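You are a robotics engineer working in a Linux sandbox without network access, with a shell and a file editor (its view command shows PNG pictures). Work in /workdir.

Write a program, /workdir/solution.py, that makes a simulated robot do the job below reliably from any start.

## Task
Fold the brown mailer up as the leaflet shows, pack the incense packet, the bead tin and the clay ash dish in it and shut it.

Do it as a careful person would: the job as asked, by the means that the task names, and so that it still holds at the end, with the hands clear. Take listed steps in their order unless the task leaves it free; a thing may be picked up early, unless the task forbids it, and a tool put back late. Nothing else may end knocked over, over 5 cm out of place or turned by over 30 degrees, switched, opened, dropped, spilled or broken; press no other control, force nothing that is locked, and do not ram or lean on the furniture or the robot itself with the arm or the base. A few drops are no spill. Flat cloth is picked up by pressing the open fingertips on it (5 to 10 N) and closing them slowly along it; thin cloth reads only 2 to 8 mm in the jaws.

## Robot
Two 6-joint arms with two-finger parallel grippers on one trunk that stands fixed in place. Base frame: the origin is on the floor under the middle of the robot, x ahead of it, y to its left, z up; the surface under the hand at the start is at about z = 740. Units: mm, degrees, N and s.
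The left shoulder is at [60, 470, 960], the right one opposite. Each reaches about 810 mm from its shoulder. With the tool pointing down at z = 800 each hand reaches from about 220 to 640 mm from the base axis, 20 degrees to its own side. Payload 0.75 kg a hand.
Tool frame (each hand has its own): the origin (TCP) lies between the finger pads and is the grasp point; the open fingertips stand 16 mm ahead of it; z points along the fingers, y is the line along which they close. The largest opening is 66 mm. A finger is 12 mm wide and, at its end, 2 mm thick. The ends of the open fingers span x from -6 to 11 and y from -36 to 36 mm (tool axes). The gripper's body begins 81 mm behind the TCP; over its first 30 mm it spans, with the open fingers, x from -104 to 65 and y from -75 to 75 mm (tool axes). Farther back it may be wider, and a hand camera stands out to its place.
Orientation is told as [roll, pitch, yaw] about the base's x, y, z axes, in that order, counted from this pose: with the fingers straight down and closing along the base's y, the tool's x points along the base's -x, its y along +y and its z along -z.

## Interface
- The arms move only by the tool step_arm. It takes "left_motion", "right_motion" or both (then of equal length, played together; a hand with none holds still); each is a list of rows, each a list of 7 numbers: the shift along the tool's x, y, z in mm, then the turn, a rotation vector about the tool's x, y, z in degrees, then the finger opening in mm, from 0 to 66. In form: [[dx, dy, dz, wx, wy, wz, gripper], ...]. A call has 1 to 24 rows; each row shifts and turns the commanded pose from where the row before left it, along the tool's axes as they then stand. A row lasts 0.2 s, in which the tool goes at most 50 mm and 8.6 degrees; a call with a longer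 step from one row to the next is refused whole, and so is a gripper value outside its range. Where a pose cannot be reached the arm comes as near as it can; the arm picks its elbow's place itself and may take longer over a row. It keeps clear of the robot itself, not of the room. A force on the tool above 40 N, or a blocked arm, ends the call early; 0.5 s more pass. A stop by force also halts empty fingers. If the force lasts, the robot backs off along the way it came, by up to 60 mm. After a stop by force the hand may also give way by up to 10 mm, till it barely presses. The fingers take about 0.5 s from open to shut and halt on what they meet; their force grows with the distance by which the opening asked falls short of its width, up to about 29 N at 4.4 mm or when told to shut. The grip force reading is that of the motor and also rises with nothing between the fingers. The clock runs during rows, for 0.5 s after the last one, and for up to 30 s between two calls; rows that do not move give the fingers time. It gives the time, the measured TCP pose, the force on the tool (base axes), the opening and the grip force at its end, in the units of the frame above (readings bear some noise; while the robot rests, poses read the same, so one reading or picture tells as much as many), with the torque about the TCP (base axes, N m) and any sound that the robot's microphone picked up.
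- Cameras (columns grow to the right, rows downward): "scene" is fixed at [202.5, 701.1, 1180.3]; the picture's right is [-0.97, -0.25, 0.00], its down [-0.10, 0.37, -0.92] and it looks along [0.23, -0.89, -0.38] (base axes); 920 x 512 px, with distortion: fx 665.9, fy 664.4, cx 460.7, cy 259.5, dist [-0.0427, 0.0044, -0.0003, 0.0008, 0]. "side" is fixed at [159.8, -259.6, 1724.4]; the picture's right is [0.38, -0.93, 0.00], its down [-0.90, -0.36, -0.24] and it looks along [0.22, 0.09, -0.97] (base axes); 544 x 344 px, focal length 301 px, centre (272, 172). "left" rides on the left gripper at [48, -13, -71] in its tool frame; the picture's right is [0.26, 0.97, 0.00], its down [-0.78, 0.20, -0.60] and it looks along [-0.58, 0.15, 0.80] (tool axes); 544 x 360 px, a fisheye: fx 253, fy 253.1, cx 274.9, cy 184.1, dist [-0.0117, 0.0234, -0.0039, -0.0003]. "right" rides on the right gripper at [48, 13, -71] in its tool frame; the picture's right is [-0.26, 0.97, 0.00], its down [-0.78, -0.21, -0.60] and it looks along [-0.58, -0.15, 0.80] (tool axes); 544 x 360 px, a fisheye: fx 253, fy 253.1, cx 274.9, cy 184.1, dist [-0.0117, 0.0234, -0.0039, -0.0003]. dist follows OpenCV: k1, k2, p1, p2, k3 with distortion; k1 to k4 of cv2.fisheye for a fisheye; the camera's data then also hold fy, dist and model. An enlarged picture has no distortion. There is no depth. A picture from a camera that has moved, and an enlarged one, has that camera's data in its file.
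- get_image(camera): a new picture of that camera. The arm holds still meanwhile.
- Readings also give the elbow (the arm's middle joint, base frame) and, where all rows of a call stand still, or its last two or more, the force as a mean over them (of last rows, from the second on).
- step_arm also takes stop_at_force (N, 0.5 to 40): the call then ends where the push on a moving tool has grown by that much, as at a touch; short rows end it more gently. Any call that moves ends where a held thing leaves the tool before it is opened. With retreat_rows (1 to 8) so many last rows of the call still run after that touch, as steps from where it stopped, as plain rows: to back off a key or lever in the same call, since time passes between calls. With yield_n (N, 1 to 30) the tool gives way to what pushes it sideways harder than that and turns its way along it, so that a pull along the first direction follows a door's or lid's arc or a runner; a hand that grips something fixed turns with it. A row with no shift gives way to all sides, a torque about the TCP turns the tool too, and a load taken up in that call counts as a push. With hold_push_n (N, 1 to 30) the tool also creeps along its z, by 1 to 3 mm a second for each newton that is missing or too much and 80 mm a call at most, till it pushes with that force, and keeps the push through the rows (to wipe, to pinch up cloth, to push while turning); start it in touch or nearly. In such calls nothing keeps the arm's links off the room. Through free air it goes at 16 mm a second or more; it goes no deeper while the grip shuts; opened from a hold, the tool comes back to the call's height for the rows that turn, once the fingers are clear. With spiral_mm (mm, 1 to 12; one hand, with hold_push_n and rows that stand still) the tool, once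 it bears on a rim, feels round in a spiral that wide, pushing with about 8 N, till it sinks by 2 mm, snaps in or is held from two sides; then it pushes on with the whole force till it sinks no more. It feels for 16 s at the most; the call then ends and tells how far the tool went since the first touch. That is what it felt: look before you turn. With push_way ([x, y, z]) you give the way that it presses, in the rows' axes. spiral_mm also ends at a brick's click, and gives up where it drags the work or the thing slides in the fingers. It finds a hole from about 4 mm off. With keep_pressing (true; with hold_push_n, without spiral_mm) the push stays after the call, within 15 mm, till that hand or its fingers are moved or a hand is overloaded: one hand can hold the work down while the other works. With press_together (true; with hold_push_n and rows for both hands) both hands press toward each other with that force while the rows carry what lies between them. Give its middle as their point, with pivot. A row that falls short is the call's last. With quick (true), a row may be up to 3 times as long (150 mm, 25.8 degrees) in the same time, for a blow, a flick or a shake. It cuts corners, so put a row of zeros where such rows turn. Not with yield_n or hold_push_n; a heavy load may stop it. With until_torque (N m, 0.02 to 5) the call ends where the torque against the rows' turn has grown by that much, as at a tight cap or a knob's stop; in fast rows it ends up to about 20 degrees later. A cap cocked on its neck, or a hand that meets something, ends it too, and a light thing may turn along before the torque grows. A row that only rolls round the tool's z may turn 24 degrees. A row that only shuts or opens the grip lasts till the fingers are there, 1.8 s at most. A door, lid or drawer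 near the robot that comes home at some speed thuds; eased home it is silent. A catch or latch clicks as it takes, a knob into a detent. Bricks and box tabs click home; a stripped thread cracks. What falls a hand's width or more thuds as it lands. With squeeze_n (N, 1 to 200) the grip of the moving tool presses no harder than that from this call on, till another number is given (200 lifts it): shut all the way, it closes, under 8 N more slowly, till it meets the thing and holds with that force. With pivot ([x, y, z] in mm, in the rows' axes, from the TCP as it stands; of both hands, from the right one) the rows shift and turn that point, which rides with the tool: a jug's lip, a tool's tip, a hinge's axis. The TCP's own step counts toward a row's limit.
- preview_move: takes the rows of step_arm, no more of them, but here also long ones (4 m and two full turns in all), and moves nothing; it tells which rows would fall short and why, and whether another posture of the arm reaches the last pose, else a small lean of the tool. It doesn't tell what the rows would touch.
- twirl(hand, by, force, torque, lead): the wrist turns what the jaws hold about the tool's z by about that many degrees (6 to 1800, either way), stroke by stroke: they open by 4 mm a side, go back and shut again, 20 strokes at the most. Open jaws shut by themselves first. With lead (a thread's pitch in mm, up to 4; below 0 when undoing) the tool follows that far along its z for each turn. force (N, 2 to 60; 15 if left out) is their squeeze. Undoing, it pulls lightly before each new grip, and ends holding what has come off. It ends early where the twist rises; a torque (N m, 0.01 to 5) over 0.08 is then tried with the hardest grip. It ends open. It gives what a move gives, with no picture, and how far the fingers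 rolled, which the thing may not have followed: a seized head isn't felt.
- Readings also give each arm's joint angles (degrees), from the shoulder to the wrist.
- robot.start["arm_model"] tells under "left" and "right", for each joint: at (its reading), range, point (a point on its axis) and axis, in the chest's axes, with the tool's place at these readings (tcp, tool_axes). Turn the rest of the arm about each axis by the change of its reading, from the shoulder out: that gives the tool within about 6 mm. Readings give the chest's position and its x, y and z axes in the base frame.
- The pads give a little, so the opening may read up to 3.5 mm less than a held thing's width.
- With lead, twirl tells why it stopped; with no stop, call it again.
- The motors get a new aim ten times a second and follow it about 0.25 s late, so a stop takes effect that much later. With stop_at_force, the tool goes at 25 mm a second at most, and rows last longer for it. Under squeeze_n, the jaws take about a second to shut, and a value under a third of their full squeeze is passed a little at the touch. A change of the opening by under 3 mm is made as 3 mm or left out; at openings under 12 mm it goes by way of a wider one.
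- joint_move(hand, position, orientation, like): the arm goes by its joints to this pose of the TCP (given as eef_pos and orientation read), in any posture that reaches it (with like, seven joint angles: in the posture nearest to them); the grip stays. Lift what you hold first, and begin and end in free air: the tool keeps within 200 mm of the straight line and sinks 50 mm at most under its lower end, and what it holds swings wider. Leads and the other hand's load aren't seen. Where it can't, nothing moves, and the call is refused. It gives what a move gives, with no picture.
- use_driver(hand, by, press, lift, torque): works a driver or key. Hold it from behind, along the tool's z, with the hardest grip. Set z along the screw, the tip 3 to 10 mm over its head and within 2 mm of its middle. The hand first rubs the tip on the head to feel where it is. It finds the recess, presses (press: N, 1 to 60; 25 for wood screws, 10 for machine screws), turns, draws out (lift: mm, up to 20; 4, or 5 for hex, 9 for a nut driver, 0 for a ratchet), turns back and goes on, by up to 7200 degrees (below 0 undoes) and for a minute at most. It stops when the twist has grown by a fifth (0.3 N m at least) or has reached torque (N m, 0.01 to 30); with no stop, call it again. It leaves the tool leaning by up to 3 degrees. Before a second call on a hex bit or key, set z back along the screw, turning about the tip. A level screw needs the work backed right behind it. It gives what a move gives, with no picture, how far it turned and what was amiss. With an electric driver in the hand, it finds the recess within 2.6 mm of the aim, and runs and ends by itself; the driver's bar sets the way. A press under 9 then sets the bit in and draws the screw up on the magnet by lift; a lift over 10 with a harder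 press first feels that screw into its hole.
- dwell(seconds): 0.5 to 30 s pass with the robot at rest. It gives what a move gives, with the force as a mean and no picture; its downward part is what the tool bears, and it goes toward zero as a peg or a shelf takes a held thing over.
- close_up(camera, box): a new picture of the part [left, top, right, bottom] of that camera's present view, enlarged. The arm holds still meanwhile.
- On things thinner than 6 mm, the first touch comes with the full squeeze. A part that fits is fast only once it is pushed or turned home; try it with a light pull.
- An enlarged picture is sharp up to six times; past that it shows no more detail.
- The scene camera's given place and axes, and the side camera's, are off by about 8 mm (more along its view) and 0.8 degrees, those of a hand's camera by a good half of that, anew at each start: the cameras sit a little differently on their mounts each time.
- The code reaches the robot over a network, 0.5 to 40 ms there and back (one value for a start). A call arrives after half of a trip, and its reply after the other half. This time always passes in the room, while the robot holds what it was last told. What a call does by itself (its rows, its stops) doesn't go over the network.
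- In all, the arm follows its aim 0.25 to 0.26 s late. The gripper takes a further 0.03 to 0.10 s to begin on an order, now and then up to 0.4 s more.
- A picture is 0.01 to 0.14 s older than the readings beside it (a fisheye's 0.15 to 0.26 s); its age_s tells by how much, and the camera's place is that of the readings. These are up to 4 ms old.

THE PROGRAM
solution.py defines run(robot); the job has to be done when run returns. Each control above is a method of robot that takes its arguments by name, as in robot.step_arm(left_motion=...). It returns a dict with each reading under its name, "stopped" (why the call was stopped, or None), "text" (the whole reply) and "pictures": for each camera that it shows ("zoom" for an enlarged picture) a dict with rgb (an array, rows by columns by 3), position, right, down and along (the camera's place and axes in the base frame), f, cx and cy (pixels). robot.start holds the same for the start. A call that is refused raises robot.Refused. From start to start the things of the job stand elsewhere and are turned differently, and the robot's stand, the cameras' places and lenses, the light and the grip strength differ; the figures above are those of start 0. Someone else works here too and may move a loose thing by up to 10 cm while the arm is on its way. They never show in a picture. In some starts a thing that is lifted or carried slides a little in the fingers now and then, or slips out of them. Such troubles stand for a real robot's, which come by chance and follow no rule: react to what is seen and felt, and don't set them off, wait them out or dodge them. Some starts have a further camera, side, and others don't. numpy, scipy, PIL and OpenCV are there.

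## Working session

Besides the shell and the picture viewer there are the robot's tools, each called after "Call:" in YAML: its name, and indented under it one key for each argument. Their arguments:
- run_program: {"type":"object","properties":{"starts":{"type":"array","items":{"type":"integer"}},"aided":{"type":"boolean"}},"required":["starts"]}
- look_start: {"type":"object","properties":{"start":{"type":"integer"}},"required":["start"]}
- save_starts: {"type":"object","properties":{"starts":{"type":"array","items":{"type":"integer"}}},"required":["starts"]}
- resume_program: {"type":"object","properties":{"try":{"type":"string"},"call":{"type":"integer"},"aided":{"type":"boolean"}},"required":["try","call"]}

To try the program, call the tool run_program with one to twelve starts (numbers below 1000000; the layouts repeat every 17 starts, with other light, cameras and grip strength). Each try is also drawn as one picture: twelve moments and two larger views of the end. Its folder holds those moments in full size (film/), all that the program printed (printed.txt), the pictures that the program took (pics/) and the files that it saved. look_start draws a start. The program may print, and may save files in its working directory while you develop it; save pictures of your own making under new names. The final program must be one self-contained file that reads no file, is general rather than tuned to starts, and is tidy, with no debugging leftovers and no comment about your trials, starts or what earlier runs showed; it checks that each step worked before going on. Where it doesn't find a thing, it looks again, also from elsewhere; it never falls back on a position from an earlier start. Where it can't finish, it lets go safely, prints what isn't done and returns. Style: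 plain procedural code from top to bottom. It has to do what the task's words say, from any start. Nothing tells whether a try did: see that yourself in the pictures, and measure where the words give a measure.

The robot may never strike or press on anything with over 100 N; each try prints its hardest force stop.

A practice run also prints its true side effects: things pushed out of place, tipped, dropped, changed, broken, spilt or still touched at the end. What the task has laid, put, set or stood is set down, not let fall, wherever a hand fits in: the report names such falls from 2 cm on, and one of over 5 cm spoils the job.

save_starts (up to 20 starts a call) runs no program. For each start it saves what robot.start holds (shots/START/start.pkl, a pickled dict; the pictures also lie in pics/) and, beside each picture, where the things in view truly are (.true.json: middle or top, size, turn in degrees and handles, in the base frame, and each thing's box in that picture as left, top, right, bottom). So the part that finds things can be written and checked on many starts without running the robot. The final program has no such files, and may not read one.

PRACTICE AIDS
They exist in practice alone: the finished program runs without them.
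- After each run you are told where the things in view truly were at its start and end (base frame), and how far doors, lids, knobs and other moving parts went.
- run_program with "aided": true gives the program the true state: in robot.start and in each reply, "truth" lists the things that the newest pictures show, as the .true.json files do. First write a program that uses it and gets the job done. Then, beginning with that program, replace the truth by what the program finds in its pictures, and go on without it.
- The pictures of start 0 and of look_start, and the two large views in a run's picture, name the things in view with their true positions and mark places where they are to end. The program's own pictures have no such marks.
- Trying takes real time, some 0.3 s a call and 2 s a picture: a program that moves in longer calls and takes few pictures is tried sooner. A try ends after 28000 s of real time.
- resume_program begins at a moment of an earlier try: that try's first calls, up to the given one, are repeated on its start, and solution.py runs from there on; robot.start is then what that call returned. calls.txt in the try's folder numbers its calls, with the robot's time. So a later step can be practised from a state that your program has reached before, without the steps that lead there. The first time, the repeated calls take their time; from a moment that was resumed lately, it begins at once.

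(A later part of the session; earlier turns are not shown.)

View /workdir/m_side.png

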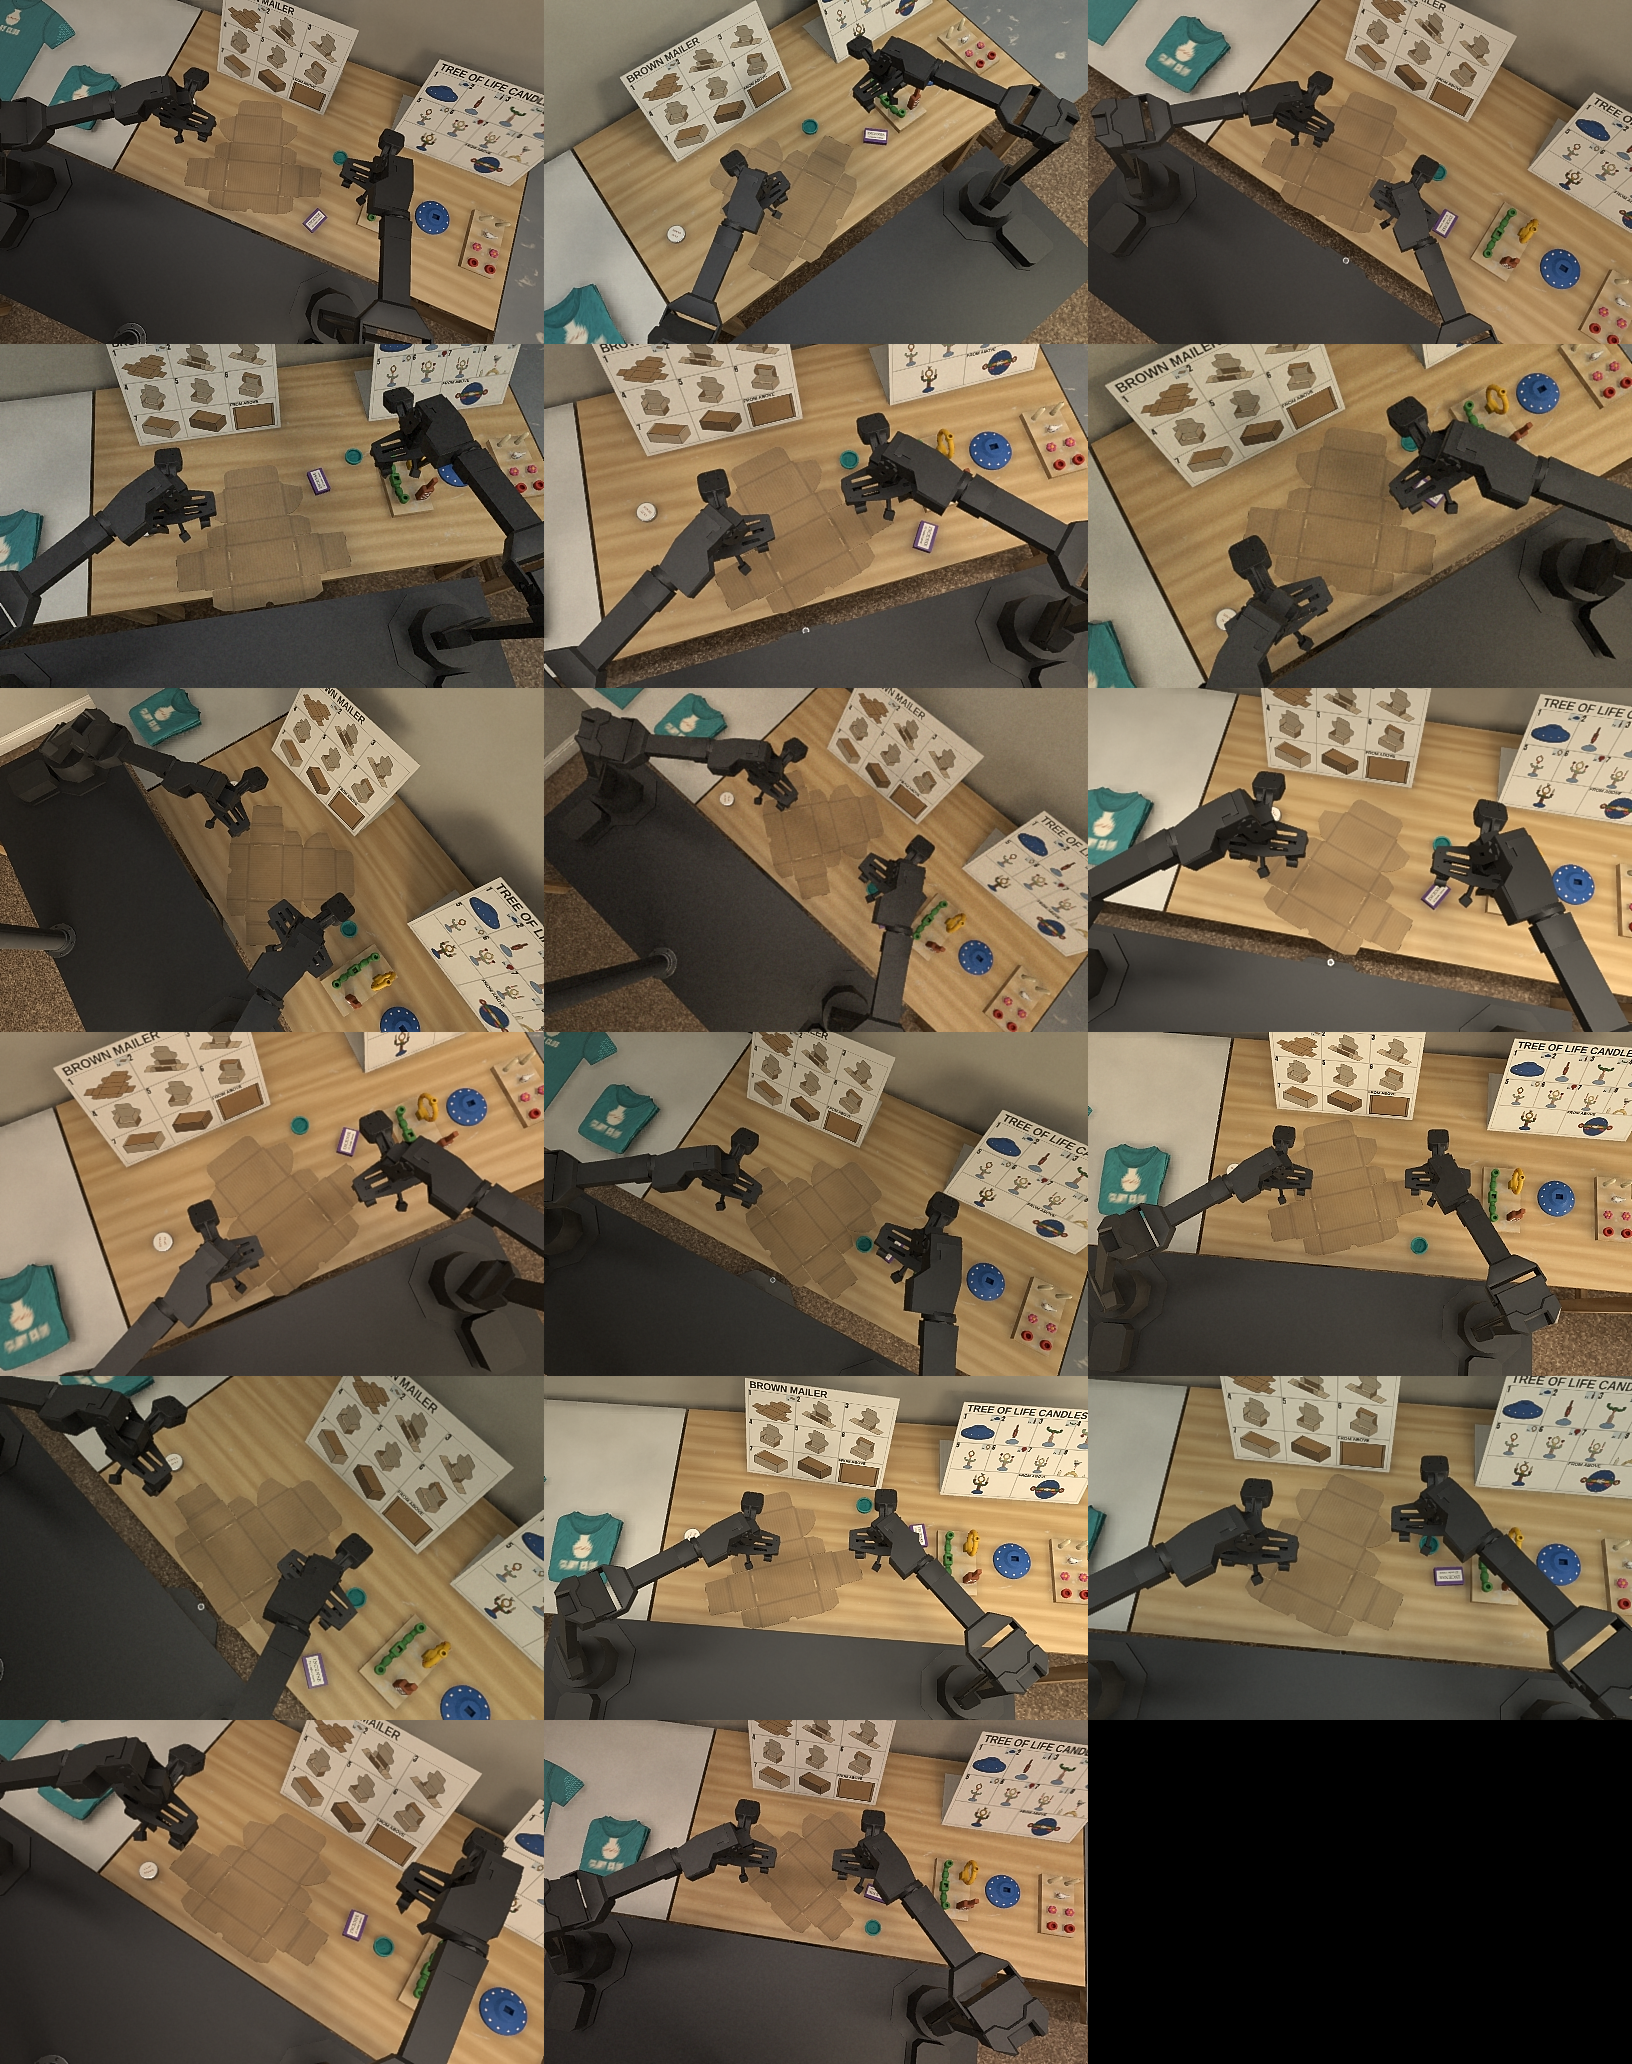

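View /workdir/m_scene.png

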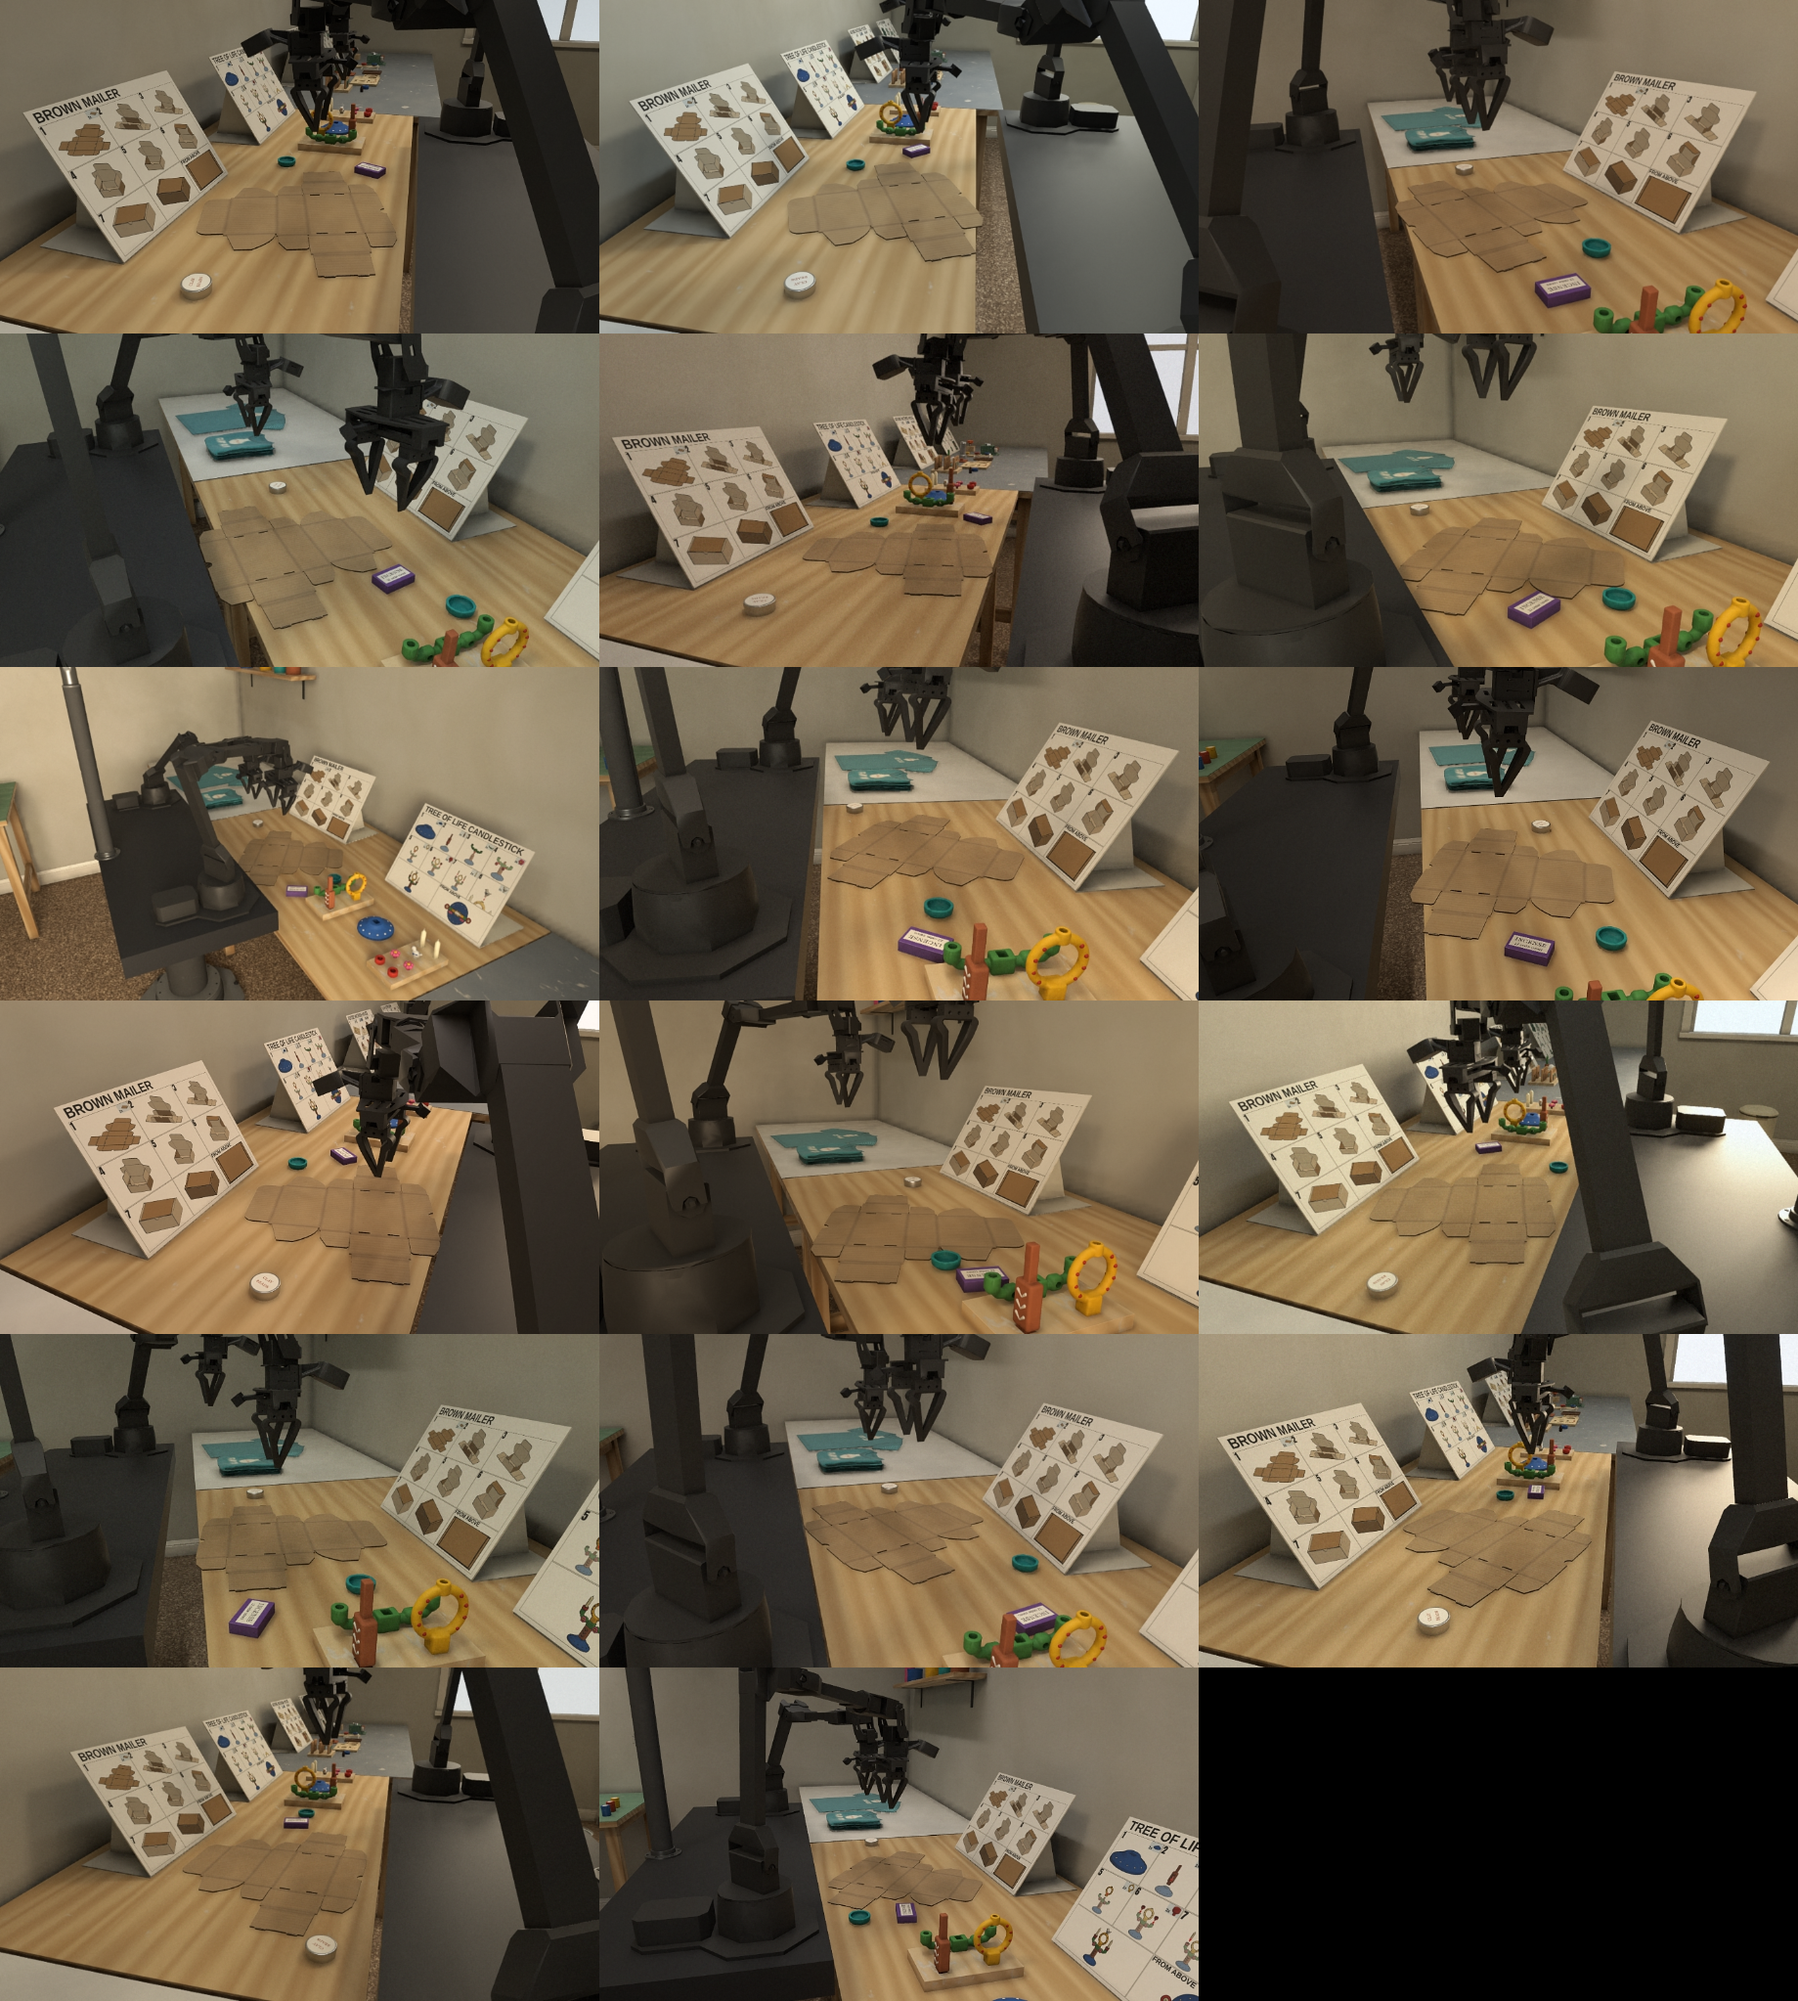

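```bash
cd /workdir; cat > solution.py <<'E'
import numpy as np, cv2, json
def sv(n,r,c='zoom'):
    p=r['pictures'][c]
    cv2.imwrite(n+'.png',p['rgb'][:,:,::-1])
    print(n,{k:(v if k!='rgb' else v.shape) for k,v in p.items()})
def run(robot):
    print(json.dumps(robot.start.get('truth'),indent=0)[:100])
    print([a for a in dir(robot) if not a.startswith('_')])
    sv('z_leaf',robot.close_up(camera='scene',box=[30,100,360,410]))
    sv('z_leaf1',robot.close_up(camera='scene',box=[80,130,240,250]))
    sv('z_leaf2',robot.close_up(camera='scene',box=[170,120,330,240]))
    sv('z_leaf3',robot.close_up(camera='scene',box=[120,200,280,320]))
    sv('z_leaf4',robot.close_up(camera='scene',box=[160,250,350,380]))
    sv('z_blank',robot.close_up(camera='scene',box=[290,250,630,440]))
    sv('z_side',robot.close_up(camera='side',box=[170,90,340,230]))
    r=robot.step_arm(left_motion=[[0,0,0,0,0,0,66]]*2)
    print(r['text']); print(r.keys(), r['pictures'].keys())
    print(json.dumps(r.get('truth')))
E
```

```text
(no output)
```

Call:
run_program:
  starts: [0]
  aided: true

```text
start 0: the program ran to its end; ended at 1 s after 8 calls; force stops 0; side effects: none; picture: runs/002_start0/film.png
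truly, at the start (base frame, mm): brown mailer middle [348.0, -112.0, 741.0], turned -73.0 degrees; incense packet middle [291.0, -353.0, 749.0], turned -23.0 degrees; brown mailer inside top [352.0, -111.0, 743.0], turned -73.0 degrees; bead tin middle [506.0, 200.0, 749.0], turned -76.0 degrees; clay ash dish middle [519.0, -359.0, 748.0], turned -7.0 degrees; clay bough middle [425.0, -505.0, 784.0], turned 0.0 degrees; clay trunk middle [370.0, -563.0, 810.0], turned -90.0 degrees; clay wreath middle [467.0, -563.0, 809.0], turned 0.0 degrees; brown mailer left wall top middle [300.0, 41.0, 741.0], turned to 0.0 degrees (shut 90.0, open 0.0); brown mailer left back ear middle [394.0, 22.0, 741.0], turned to 0.0 degrees (shut 90.0, open 0.0); brown mailer left outer wall middle [310.0, 7.0, 741.0], turned to -0.0 degrees (shut 90.0, open 0.0); brown mailer left inner wall middle [290.0, 73.0, 741.0], turned to 0.0 degrees (shut 90.0, open 0.0); pegged painting block middle [425.0, -535.0, 756.0], turned -90.0 degrees; brown mailer right inner wall middle [406.0, -297.0, 741.0], turned to 0.0 degrees (shut 90.0, open 0.0); brown mailer left lid wing middle [478.0, 39.0, 741.0], turned to 0.0 degrees (shut 90.0, open 0.0); brown mailer left front ear middle [234.0, -28.0, 741.0], turned to -0.0 degrees (shut 90.0, open 0.0)
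truly, at the end (base frame, mm): brown mailer middle [348.0, -112.0, 741.0], turned -73.0 degrees; incense packet middle [291.0, -353.0, 749.0], turned -23.0 degrees; brown mailer inside top [352.0, -111.0, 743.0], turned -73.0 degrees; bead tin middle [506.0, 200.0, 749.0], turned -76.0 degrees; clay ash dish middle [519.0, -359.0, 748.0], turned -7.0 degrees; clay bough middle [425.0, -505.0, 784.0], turned 0.0 degrees; clay trunk middle [370.0, -563.0, 810.0], turned -90.0 degrees; clay wreath middle [467.0, -563.0, 809.0], turned 0.0 degrees; brown mailer left wall top middle [300.0, 41.0, 741.0], turned to 0.0 degrees (shut 90.0, open 0.0); brown mailer left back ear middle [394.0, 22.0, 741.0], turned to 0.0 degrees (shut 90.0, open 0.0); brown mailer left outer wall middle [310.0, 7.0, 741.0], turned to -0.0 degrees (shut 90.0, open 0.0); brown mailer left inner wall middle [290.0, 73.0, 741.0], turned to 0.0 degrees (shut 90.0, open 0.0); pegged painting block middle [425.0, -535.0, 756.0], turned -90.0 degrees; brown mailer right inner wall middle [406.0, -297.0, 741.0], turned to 0.0 degrees (shut 90.0, open 0.0); brown mailer left lid wing middle [478.0, 39.0, 741.0], turned to 0.0 degrees (shut 90.0, open 0.0); brown mailer left front ear middle [234.0, -28.0, 741.0], turned to -0.0 degrees (shut 90.0, open 0.0)
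truly, parts that move: brown mailer left wall top turns from 90 (shut) to 0 (open) degrees: 0 at the start, 0 to 0 on the way, 0 at the end; brown mailer left back ear turns from 90 (shut) to 0 (open) degrees: 0 at the start, 0 to 0 on the way, 0 at the end; brown mailer left outer wall turns from 90 (shut) to 0 (open) degrees: -0 at the start, -0 to -0 on the way, -0 at the end; brown mailer left inner wall turns from 90 (shut) to 0 (open) degrees: 0 at the start, 0 to 0 on the way, 0 at the end; brown mailer right inner wall turns from 90 (shut) to 0 (open) degrees: 0 at the start, 0 to 0 on the way, 0 at the end; brown mailer left lid wing turns from 90 (shut) to 0 (open) degrees: 0 at the start, 0 to 0 on the way, 0 at the end; brown mailer left front ear turns from 90 (shut) to 0 (open) degrees: -0 at the start, -0 to -0 on the way, -0 at the end
": -23.0, "tilt": 0, "foot_top_z": [740.0, 758.0]}, {"name": "brown mailer inside", "top": [352.0, -111.0, 743.0], "size": [142.0, 81.0], "yaw": -73.0}, {"name": "bead tin", "centre": [506.0, 200.0, 749.0], "size": [50.0, 50.0, 18.0], "yaw": -76.0, "tilt": 0, "foot_top_z": [740.0, 758.0]}, {"name": "clay ash dish", "centre": [519.0, -359.0, 748.0], "size": [50.0, 48.0, 17.0], "yaw": -7.0, "tilt": 0, "foot_top_z": [740.0, 757.0]}, {"name": "clay bough", "centre": [425.0, -505.0, 784.0], "size": [154.0, 22.0, 44.0], "yaw": 0.0, "tilt": 0, "foot_top_z": [762.0, 806.0]}, {"name": "clay trunk", "centre": [370.0, -563.0, 810.0], "size": [30.0, 20.0, 124.0], "yaw": -90.0, "tilt": 0, "foot_top_z": [748.0, 871.0]}, {"name": "clay wreath", "centre": [467.0, -563.0, 809.0], "size": [76.0, 22.0, 95.0], "yaw": 0.0, "tilt": 0, "foot_top_z": [762.0, 857.0]}, {"name": "brown mailer left wall top", "centre": [300.0, 41.0, 741.0], "moves":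 "turns", "axis": [0.95, 0.3, 0.0], "pivot": [301.0, 37.0, 741.0], "now": 0.0, "shut_open": [90.0, 0.0]}, {"name": "brown mailer left back ear", "centre": [394.0, 22.0, 741.0], "handles": [[385.0, 38.0, 741.0]], "moves": "turns", "axis": [0.95, 0.3, 0.0], "pivot": [403.0, 0.0, 741.0], "now": 0.0, "shut_open": [90.0, 0.0]}, {"name": "brown mailer left outer wall", "centre": [310.0, 7.0, 741.0], "moves": "turns", "axis": [0.95, 0.3, 0.0], "pivot": [320.0, -23.0, 741.0], "now": -0.0, "shut_open": [90.0, 0.0]}, {"name": "brown mailer left inner wall", "centre": [290.0, 73.0, 741.0], "handles": [[283.0, 96.0, 741.0]], "moves": "turns", "axis": [0.95, 0.3, 0.0], "pivot": [299.0, 44.0, 741.0], "now": 0.0, "shut_open": [90.0, 0.0]}, {"name": "pegged painting block", "centre": [425.0, -535.0, 756.0], "size": [110.0, 190.0, 32.0], "yaw": -90.0, "tilt": 0, "foot_top_z": [740.0, 772.0]}, {"name": "brown mailer right inner wall", "centre": [406.0, -297.0, 741.0], "handles": [[413.0, -319.0, 741.0]], "moves": "turns", "axis": [-0.95, -0.3, 0.0], "pivot": [396.0, -268.0, 741.0], "now": 0.0, "shut_open": [90.0, 0.0]}, {"name": "brown mailer left lid wing", "centre": [478.0, 39.0, 741.0], "handles": [[481.0, 64.0, 741.0]], "moves": "turns", "axis": [0.95, 0.3, 0.0], "pivot": [483.0, 16.0, 741.0], "now": 0.0, "shut_open": [90.0, 0.0]}, {"name": "brown mailer left front ear", "centre": [234.0, -28.0, 741.0], "handles": [[232.0, -10.0, 741.0]], "moves": "turns", "axis": [0.95, 0.3, 0.0], "pivot": [239.0, -52.0, 741.0], "now": -0.0, "shut_open": [90.0, 0.0]}]
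```

```bash
cd /workdir; ls -R runs/002_start0; cat runs/002_start0/calls.txt; cut -c1-600 runs/002_start0/printed.txt; ls
```

```text
runs/002_start0:
calls.txt
film
film.png
pics
printed.txt
solution.py
z_blank.png
z_leaf.png
z_leaf1.png
z_leaf2.png
z_leaf3.png
z_leaf4.png
z_side.png

runs/002_start0/film:
00_0s.png
01_0s.png
02_0s.png
03_0s.png
04_0s.png
05_0s.png
06_1s.png
07_1s.png
08_1s.png
09_1s.png
10_1s.png
11_1s.png

runs/002_start0/pics:
000_left.json
000_left.png
000_right.json
000_right.png
000_scene.json
000_scene.png
000_side.json
000_side.png
001_zoom.json
001_zoom.png
002_zoom.json
002_zoom.png
003_zoom.json
003_zoom.png
004_zoom.json
004_zoom.png
005_zoom.json
005_zoom.png
006_zoom.json
006_zoom.png
007_zoom.json
007_zoom.png
1 0.0 s close_up
2 0.1 s close_up
3 0.1 s close_up
4 0.1 s close_up
5 0.2 s close_up
6 0.2 s close_up
7 0.2 s close_up
8 1.2 s step_arm
[
{
"name": "brown mailer",
"centre": [
348.0,
-112.0,
741.0
],
"size": [
186.0,
108.0,
3.0
],
"yaw"
['Refused', 'start']
z_leaf {'position': array([ 202.5,  701.1, 1180.3]), 'right': array([-0.9681, -0.2506,  0.    ]), 'down': array([-0.096 ,  0.3707, -0.9238]), 'along': array([ 0.2315, -0.8943, -0.3829]), 'f': 1072.4, 'cx': 779.7, 'cy': 262.7, 'age_s': 0.037, 'rgb': (511, 920, 3)}
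z_leaf1 {'position': array([ 202.5,  701.1, 1180.3]), 'right': array([-0.9681, -0.2506,  0.    ]), 'down': array([-0.096 ,  0.3707, -0.9238]), 'along': array([ 0.2315, -0.8943, -0.3829]), 'f': 2782.4, 'cx': 1732.6, 'cy': 551.0, 'age_s': 0.034, 'rgb': (511, 920, 3)}
z_leaf2 {'position': array([ 202.5,  701.1, 1180.3]), 'right': array([-0.9681, -0.2506,  0.    ]), 'down': array([-0.096 ,  0.3707, -0.9238]), 'along': array([ 0.2315, -0.8943, -0.3829]), 'f': 2797.8, 'cx': 1352.5, 'cy': 593.3, 'age_s': 0.031, 'rgb': (511, 920, 3)}
z_leaf3 {'position': array([ 202.5,  701.1, 1180.3]), 'right': array([-0.9681, -0.2506,  0.    ]), 'down': array([-0.096 ,  0.3707, -0.9238]), 'along': array([ 0.2315, -0.8943, -0.3829]), 'f': 2795.8, 'cx': 1565.3, 'cy': 253.0, 'age_s': 0.027, 'rgb': (511, 920, 3)}
z_leaf4 {'position': array([ 202.5,  701.1, 1180.3]), 'right': array([-0.9681, -0.2506,  0.    ]), 'down': array([-0.096 ,  0.3707, -0.9238]), 'along': array([ 0.2315, -0.8943, -0.3829]), 'f': 2583.5, 'cx': 1265.1, 'cy': 37.1, 'age_s': 0.044, 'rgb': (511, 920, 3)}
z_blank {'position': array([ 202.5,  701.1, 1180.3]), 'right': array([-0.9681, -0.2506,  0.    ]), 'down': array([-0.096 ,  0.3707, -0.9238]), 'along': array([ 0.2315, -0.8943, -0.3829]), 'f': 1776.4, 'cx': 462.2, 'cy': 25.2, 'age_s': 0.041, 'rgb': (511, 920, 3)}
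z_side {'position': array([ 159.8, -259.6, 1724.4]), 'right': array([ 0.3753, -0.9269,  0.    ]), 'down': array([-0.8999, -0.3644, -0.2395]), 'along': array([ 0.222 ,  0.0899, -0.9709]), 'f': 739.7, 'cx': 313.8, 'cy': 201.5, 'age_s': 0.031, 'rgb': (344, 544, 3)}
time: 1.2
left_eef_pos: [350.4, 41.7, 994.6]
left_orientation: [1.1, 0.7, -0.2]
left_wrist_force: [1.1, -1.4, 0.4]
left_mean force: [1.09, -1.3, 0.44]
left_wrist_torque: [0.01, 0.01, -0.03]
left_opening: 66.0
left_grip_force: 0.0
left_joint angles: [55.9, 35.6, 0.0, 49.7, 0.0, 96.1, 55.6]
left_elbow: [185.3, 285.0, 1168.9]
right_eef_pos: [376.6, -412.2, 991.0]
right_orientation: [-0.3, 1.0, 0.0]
right_wrist_force: [0.1, -0.9, -1.1]
right_mean force: [-0.14, -0.11, -0.12]
right_wrist_torque: [-0.02, -0.08, 0.02]
right_opening: 66.0
right_grip_force: 0.0
right_joint angles: [10.4, -4.8, 0.0, 108.9, -0.1, 76.9, 10.4]
right_elbow: [94.1, -464.0, 1264.2]
left joints allow a turn about the tool's z of: [230.0, -120.0]
chest position: [0.1, 0.0, 960.0]
chest axes: [[1.0, 0.0, 0.0], [0.0, 1.0, 0.0], [0.0, 0.0, 1.0]]
dict_keys(['stopped', 'text', 'time', 'left_eef_pos', 'left_orientation', 'left_wrist_force', 'left_mean force', 'left_wrist_torque', 'left_opening', 'left_grip_force', 'left_joint angles', 'left_elbow', 'right_eef_pos', 'right_orientation', 'right_wrist_force', 'right_mean force', 'right_wrist_torque', 'right_opening', 'right_grip_force', 'right_joint angles', 'right_elbow', "left joints allow a turn about the tool's z of", 'chest position', 'chest axes', 'truth', 'pictures']) dict_keys([])
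[{"name": "brown mailer", "centre": [348.0, -112.0, 741.0], "size": [186.0, 108.0, 3.0], "yaw": -73.0, "tilt": 0, "foot_top_z": [740.0, 743.0]}, {"name": "incense packet", "centre": [291.0, -353.0, 749.0], "size": [70.0, 44.0, 18.0], "yaw": -23.0, "tilt": 0, "foot_top_z": [740.0, 758.0]}, {"name": "brown mailer inside", "top": [352.0, -111.0, 743.0], "size": [142.0, 81.0], "yaw": -73.0}, {"name": "bead tin", "centre": [506.0, 200.0, 749.0], "size": [50.0, 50.0, 18.0], "yaw": -76.0, "tilt": 0, "foot_top_z": [740.0, 758.0]}, {"name": "clay ash dish", "centre": [519.0, -359.0, 748.0], "size": [50
m_scene.png
m_side.png
pics
runs
shots
solution.py
start0
```

View /workdir/runs/002_start0/z_leaf.png

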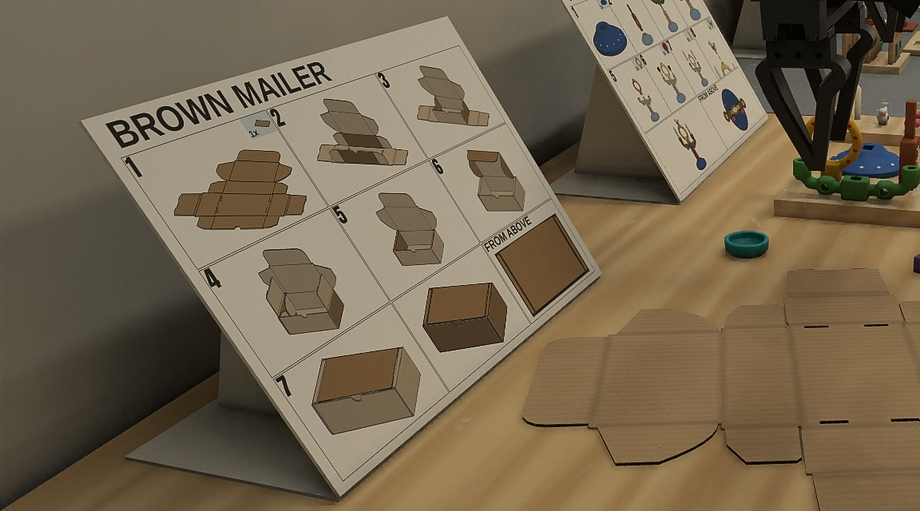

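View /workdir/runs/002_start0/z_leaf1.png

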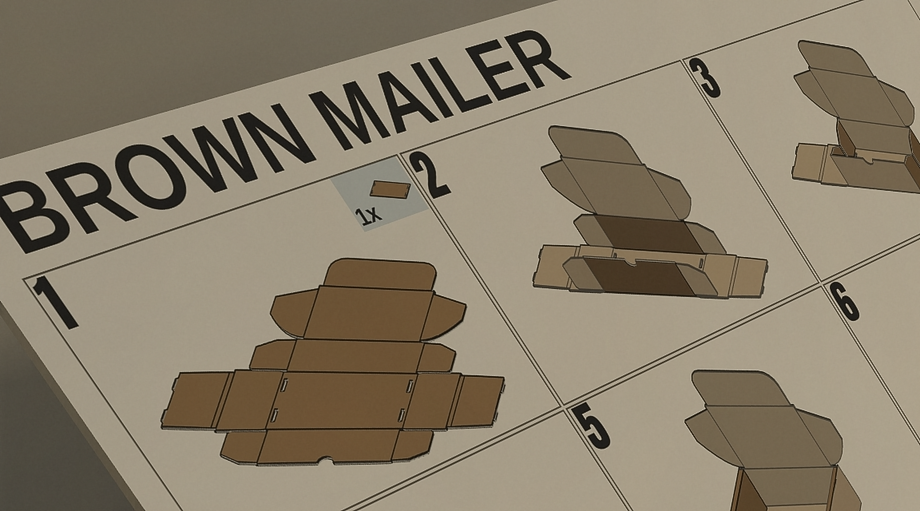

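View /workdir/runs/002_start0/z_leaf3.png

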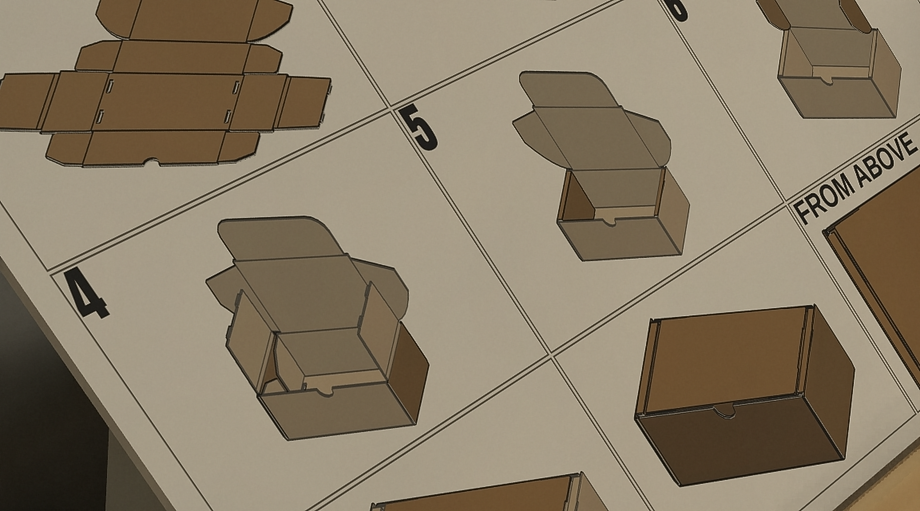

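View /workdir/runs/002_start0/z_leaf4.png

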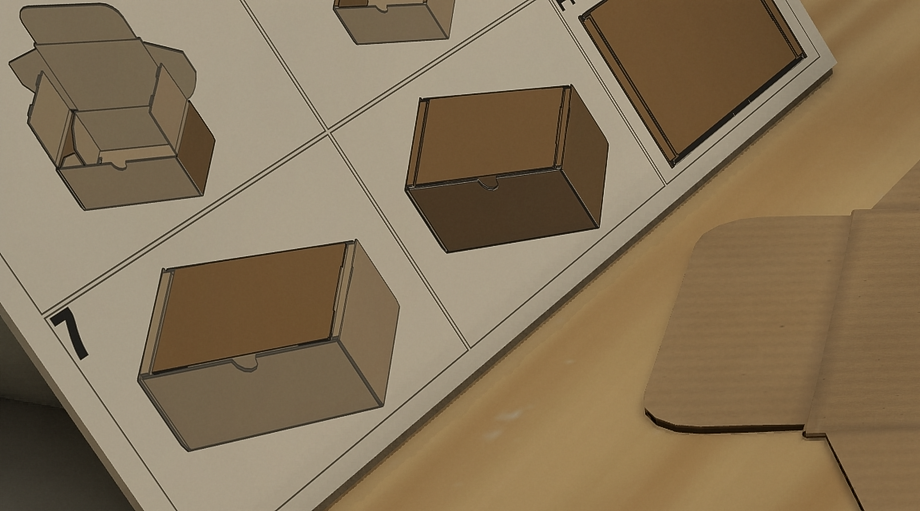

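View /workdir/runs/002_start0/z_blank.png

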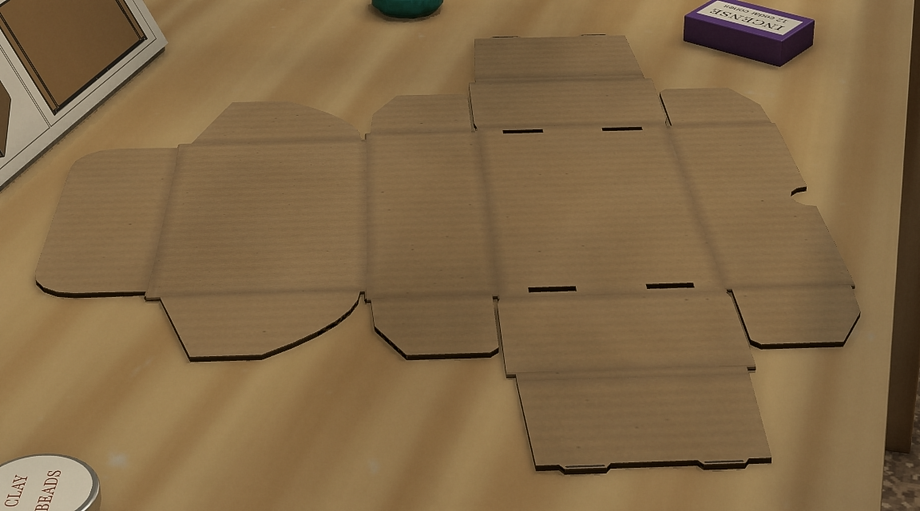

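View /workdir/runs/002_start0/z_side.png

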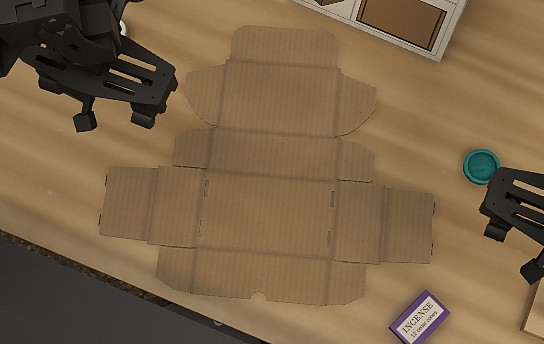

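```bash
cd /workdir; cat > geo.py <<'E'
import json,numpy as np,collections
D=collections.defaultdict(list)
for s in range(17):
    T={}
    for c in ['scene','right','left','side']:
        for t in json.load(open(f'shots/{s}/pics/000_{c}.true.json'))['things']: T[t['name']]=t
    m=T['brown mailer']; a=np.radians(m['yaw']); c=np.array(m['centre'])
    R=np.array([[np.cos(a),-np.sin(a),0],[np.sin(a),np.cos(a),0],[0,0,1]])
    for n,t in T.items():
        if 'pivot' in t:
            D[n].append(np.r_[(t['centre']-c)@R,(t['pivot']-c)@R,np.array(t['axis'])@R,((t['handles'][0]-c)@R if 'handles' in t else [0,0,0]),t['shut_open']])
np.set_printoptions(precision=1,suppress=True,linewidth=200)
for n in sorted(D): print(n.ljust(34),len(D[n]),np.mean(D[n],0))
E
python3 geo.py
python3 -c "
import pickle,numpy as np
np.set_printoptions(precision=2,suppress=True,linewidth=200)
for s in range(17):
    d=pickle.load(open(f'shots/{s}/start.pkl','rb'))
    P=d['pictures']
    print(s,d['left_eef_pos'],d['right_eef_pos'],d['chest position'],d['arm_model']['left']['point'][1],'scene',P['scene']['position'],P['scene']['f'],P['scene']['rgb'].shape,'side',P['side']['position'],P['side']['f'], P['left']['f'],P['left']['rgb'].shape)
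"
```

```text
brown mailer back wall             12 [-0.1 85.6  0.   0.1 54.   0.   1.   0.   0.   0.   0.   0.  90.   0. ]
brown mailer front wall            12 [ -0.1 -85.3   0.    0.  -53.9   0.   -1.   -0.    0.    0.    0.    0.   90.    0. ]
brown mailer left back ear         13 [-114.    84.     0.   -90.2   86.3    0.    -0.     1.     0.  -132.    80.2    0.    90.     0. ]
brown mailer left front ear        17 [-113.6  -84.3    0.   -89.7  -86.3    0.    -0.     1.     0.  -131.8  -80.3    0.    90.     0. ]
brown mailer left inner wall       15 [-194.1   -0.1    0.  -163.1   -0.2    0.    -0.     1.     0.  -217.4   -0.2    0.    90.     0. ]
brown mailer left lid wing         6 [-105.6  169.3    0.   -82.4  167.5    0.    -0.     1.     0.  -128.6  179.5    0.    90.     0. ]
brown mailer left outer wall       17 [-124.9   -0.1    0.   -93.3   -0.2    0.    -0.     1.     0.     0.     0.     0.    90.     0. ]
brown mailer left wall top         17 [-159.8   -0.2    0.  -156.3   -0.1    0.    -0.     1.     0.     0.     0.     0.    90.     0. ]
brown mailer lid                   2 [ -1.  169.3   0.   -0.1 117.    0.    1.    0.    0.    0.    0.    0.   90.    0. ]
brown mailer right back ear        7 [113.6  84.4   0.   89.6  86.5   0.    0.   -1.    0.  131.7  80.6   0.   90.    0. ]
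brown mailer right front ear       10 [113.8 -84.    0.   89.9 -86.    0.    0.   -1.    0.  131.8 -79.9   0.   90.    0. ]
brown mailer right inner wall      13 [194.1   0.5   0.  163.2   0.4   0.    0.   -1.    0.  217.3   0.5   0.   90.    0. ]
brown mailer right lid wing        4 [104.6 169.9   0.   81.4 168.1   0.    0.   -1.    0.  127.5 180.8   0.   90.    0. ]
brown mailer right outer wall      9 [124.9   0.1   0.   93.3   0.1   0.    0.   -1.    0.    0.    0.    0.   90.    0. ]
brown mailer right wall top        10 [159.8   0.2   0.  156.1   0.3   0.    0.   -1.    0.    0.    0.    0.   90.    0. ]
0 [350.3, 41.8, 994.7] [376.6, -412.2, 991.0] [0.1, 0.0, 960.0] [60.0, 470.0, 0.0] scene [ 202.5  701.1 1180.3] 665.9 (512, 920, 3) side [ 159.8 -259.6 1724.4] 301.1 253.0 (360, 544, 3)
1 [351.3, 24.3, 974.7] [392.1, -363.0, 1032.6] [-0.0, -0.1, 960.0] [60.0, 470.0, 0.0] scene [ 279.1  694.7 1164.4] 638.0 (512, 920, 3) side [   1.8  135.4 2019.3] 472.6 253.0 (360, 544, 3)
2 [374.9, 183.5, 978.6] [333.6, -113.1, 994.6] [-0.1, 0.3, 959.9] [60.0, 470.0, 0.0] scene [ 147.4 -703.3 1107.2] 663.1 (512, 920, 3) side [ 134.5 -134.5 2061.6] 472.6 253.0 (360, 544, 3)
3 [350.2, 40.4, 979.6] [398.6, -424.5, 1004.6] [0.0, -0.0, 960.1] [60.0, 470.0, 0.0] scene [  97.5 -870.1 1248.5] 665.9 (512, 920, 3) side [  52.1 -102.6 1722. ] 383.2 253.0 (360, 544, 3)
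4 [345.7, 70.2, 1001.9] [358.0, -214.9, 1026.5] [-0.1, -0.0, 960.0] [60.0, 470.0, 0.0] scene [ 158.7  827.2 1042.5] 665.9 (512, 920, 3) side [ 141.1  -37.1 1783.1] 435.6 253.0 (360, 544, 3)
5 [283.7, 56.7, 1044.8] [338.2, -245.9, 1059.2] [0.0, -0.1, 960.0] [60.0, 470.0, 0.0] scene [  71.3 -822.  1071.9] 665.9 (512, 920, 3) side [ 262.8  -55.6 1744.6] 422.7 253.0 (360, 544, 3)
6 [352.1, -0.7, 975.7] [314.8, -350.2, 1033.6] [0.1, -0.2, 960.1] [60.0, 470.0, 0.0] scene [ -233.  -1507.   1528.5] 665.9 (512, 920, 3) side [ 260.1 -352.2 1759.2] 333.6 253.0 (360, 544, 3)
7 [349.0, 53.4, 1002.2] [346.0, -304.5, 1035.5] [0.1, 0.1, 959.7] [60.0, 470.0, 0.0] scene [ 222.9 -931.4 1117. ] 665.9 (512, 920, 3) side [ 199. -236. 1772.] 308.2 253.0 (360, 544, 3)
8 [348.8, 56.7, 1031.6] [359.1, -300.9, 1034.1] [-0.0, -0.1, 960.0] [60.0, 470.0, 0.0] scene [ 265.1 -835.  1198.5] 665.9 (512, 920, 3) side [ 157.5 -141.4 1707.1] 377.8 253.0 (360, 544, 3)
9 [286.6, -19.8, 940.8] [307.4, -356.7, 986.9] [-0.0, 0.2, 960.0] [60.0, 470.0, 0.0] scene [ 144.3  596.6 1228.6] 642.0 (512, 920, 3) side [ 232.6  -94.6 1737. ] 388.1 253.0 (360, 544, 3)
10 [349.5, 46.7, 994.8] [370.4, -358.8, 1067.0] [0.0, -0.1, 959.9] [60.0, 470.0, 0.0] scene [ 106.2 -892.2 1079.7] 665.9 (512, 920, 3) side [ 213.  -234.  1756.2] 340.5 253.0 (360, 544, 3)
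11 [347.7, 57.0, 980.8] [378.4, -307.8, 965.8] [-0.1, 0.1, 960.1] [60.0, 470.0, 0.0] scene [  76.   725.1 1196.2] 657.2 (512, 920, 3) side [  73.7 -149.3 2117.4] 472.6 253.0 (360, 544, 3)
12 [288.7, 9.6, 1031.7] [366.8, -359.9, 969.5] [0.0, -0.2, 960.1] [60.0, 470.0, 0.0] scene [  232.5 -1007.7  1106.1] 663.3 (512, 920, 3) side [ 208.5 -417.2 1746.9] 423.1 253.0 (360, 544, 3)
13 [343.7, 81.0, 963.9] [347.1, -232.5, 1024.1] [-0.0, -0.0, 960.2] [60.0, 470.0, 0.0] scene [ 152.8 -846.1 1147.9] 665.9 (512, 920, 3) side [  14.5 -109.5 2079.7] 472.6 253.0 (360, 544, 3)
14 [329.8, 127.4, 986.6] [410.9, -186.0, 967.3] [0.0, 0.1, 960.1] [60.0, 470.0, 0.0] scene [ 205.5  826.1 1142.7] 645.4 (512, 920, 3) side [ 145.6  -66.3 1718.4] 406.6 253.0 (360, 544, 3)
15 [288.6, 21.5, 1058.5] [395.8, -441.4, 1070.4] [-0.0, -0.1, 960.1] [60.0, 470.0, 0.0] scene [ 191.7  651.2 1145.9] 600.0 (512, 920, 3) side [ 104.7 -328.3 1687.9] 381.3 253.0 (360, 544, 3)
16 [347.7, 59.5, 989.8] [351.7, -224.8, 1005.3] [0.2, 0.1, 960.1] [60.0, 470.0, 0.0] scene [  121.1 -1200.2  1204.9] 665.9 (512, 920, 3) side [ 143.8 -150.  1763.8] 324.3 253.0 (360, 544, 3)
```

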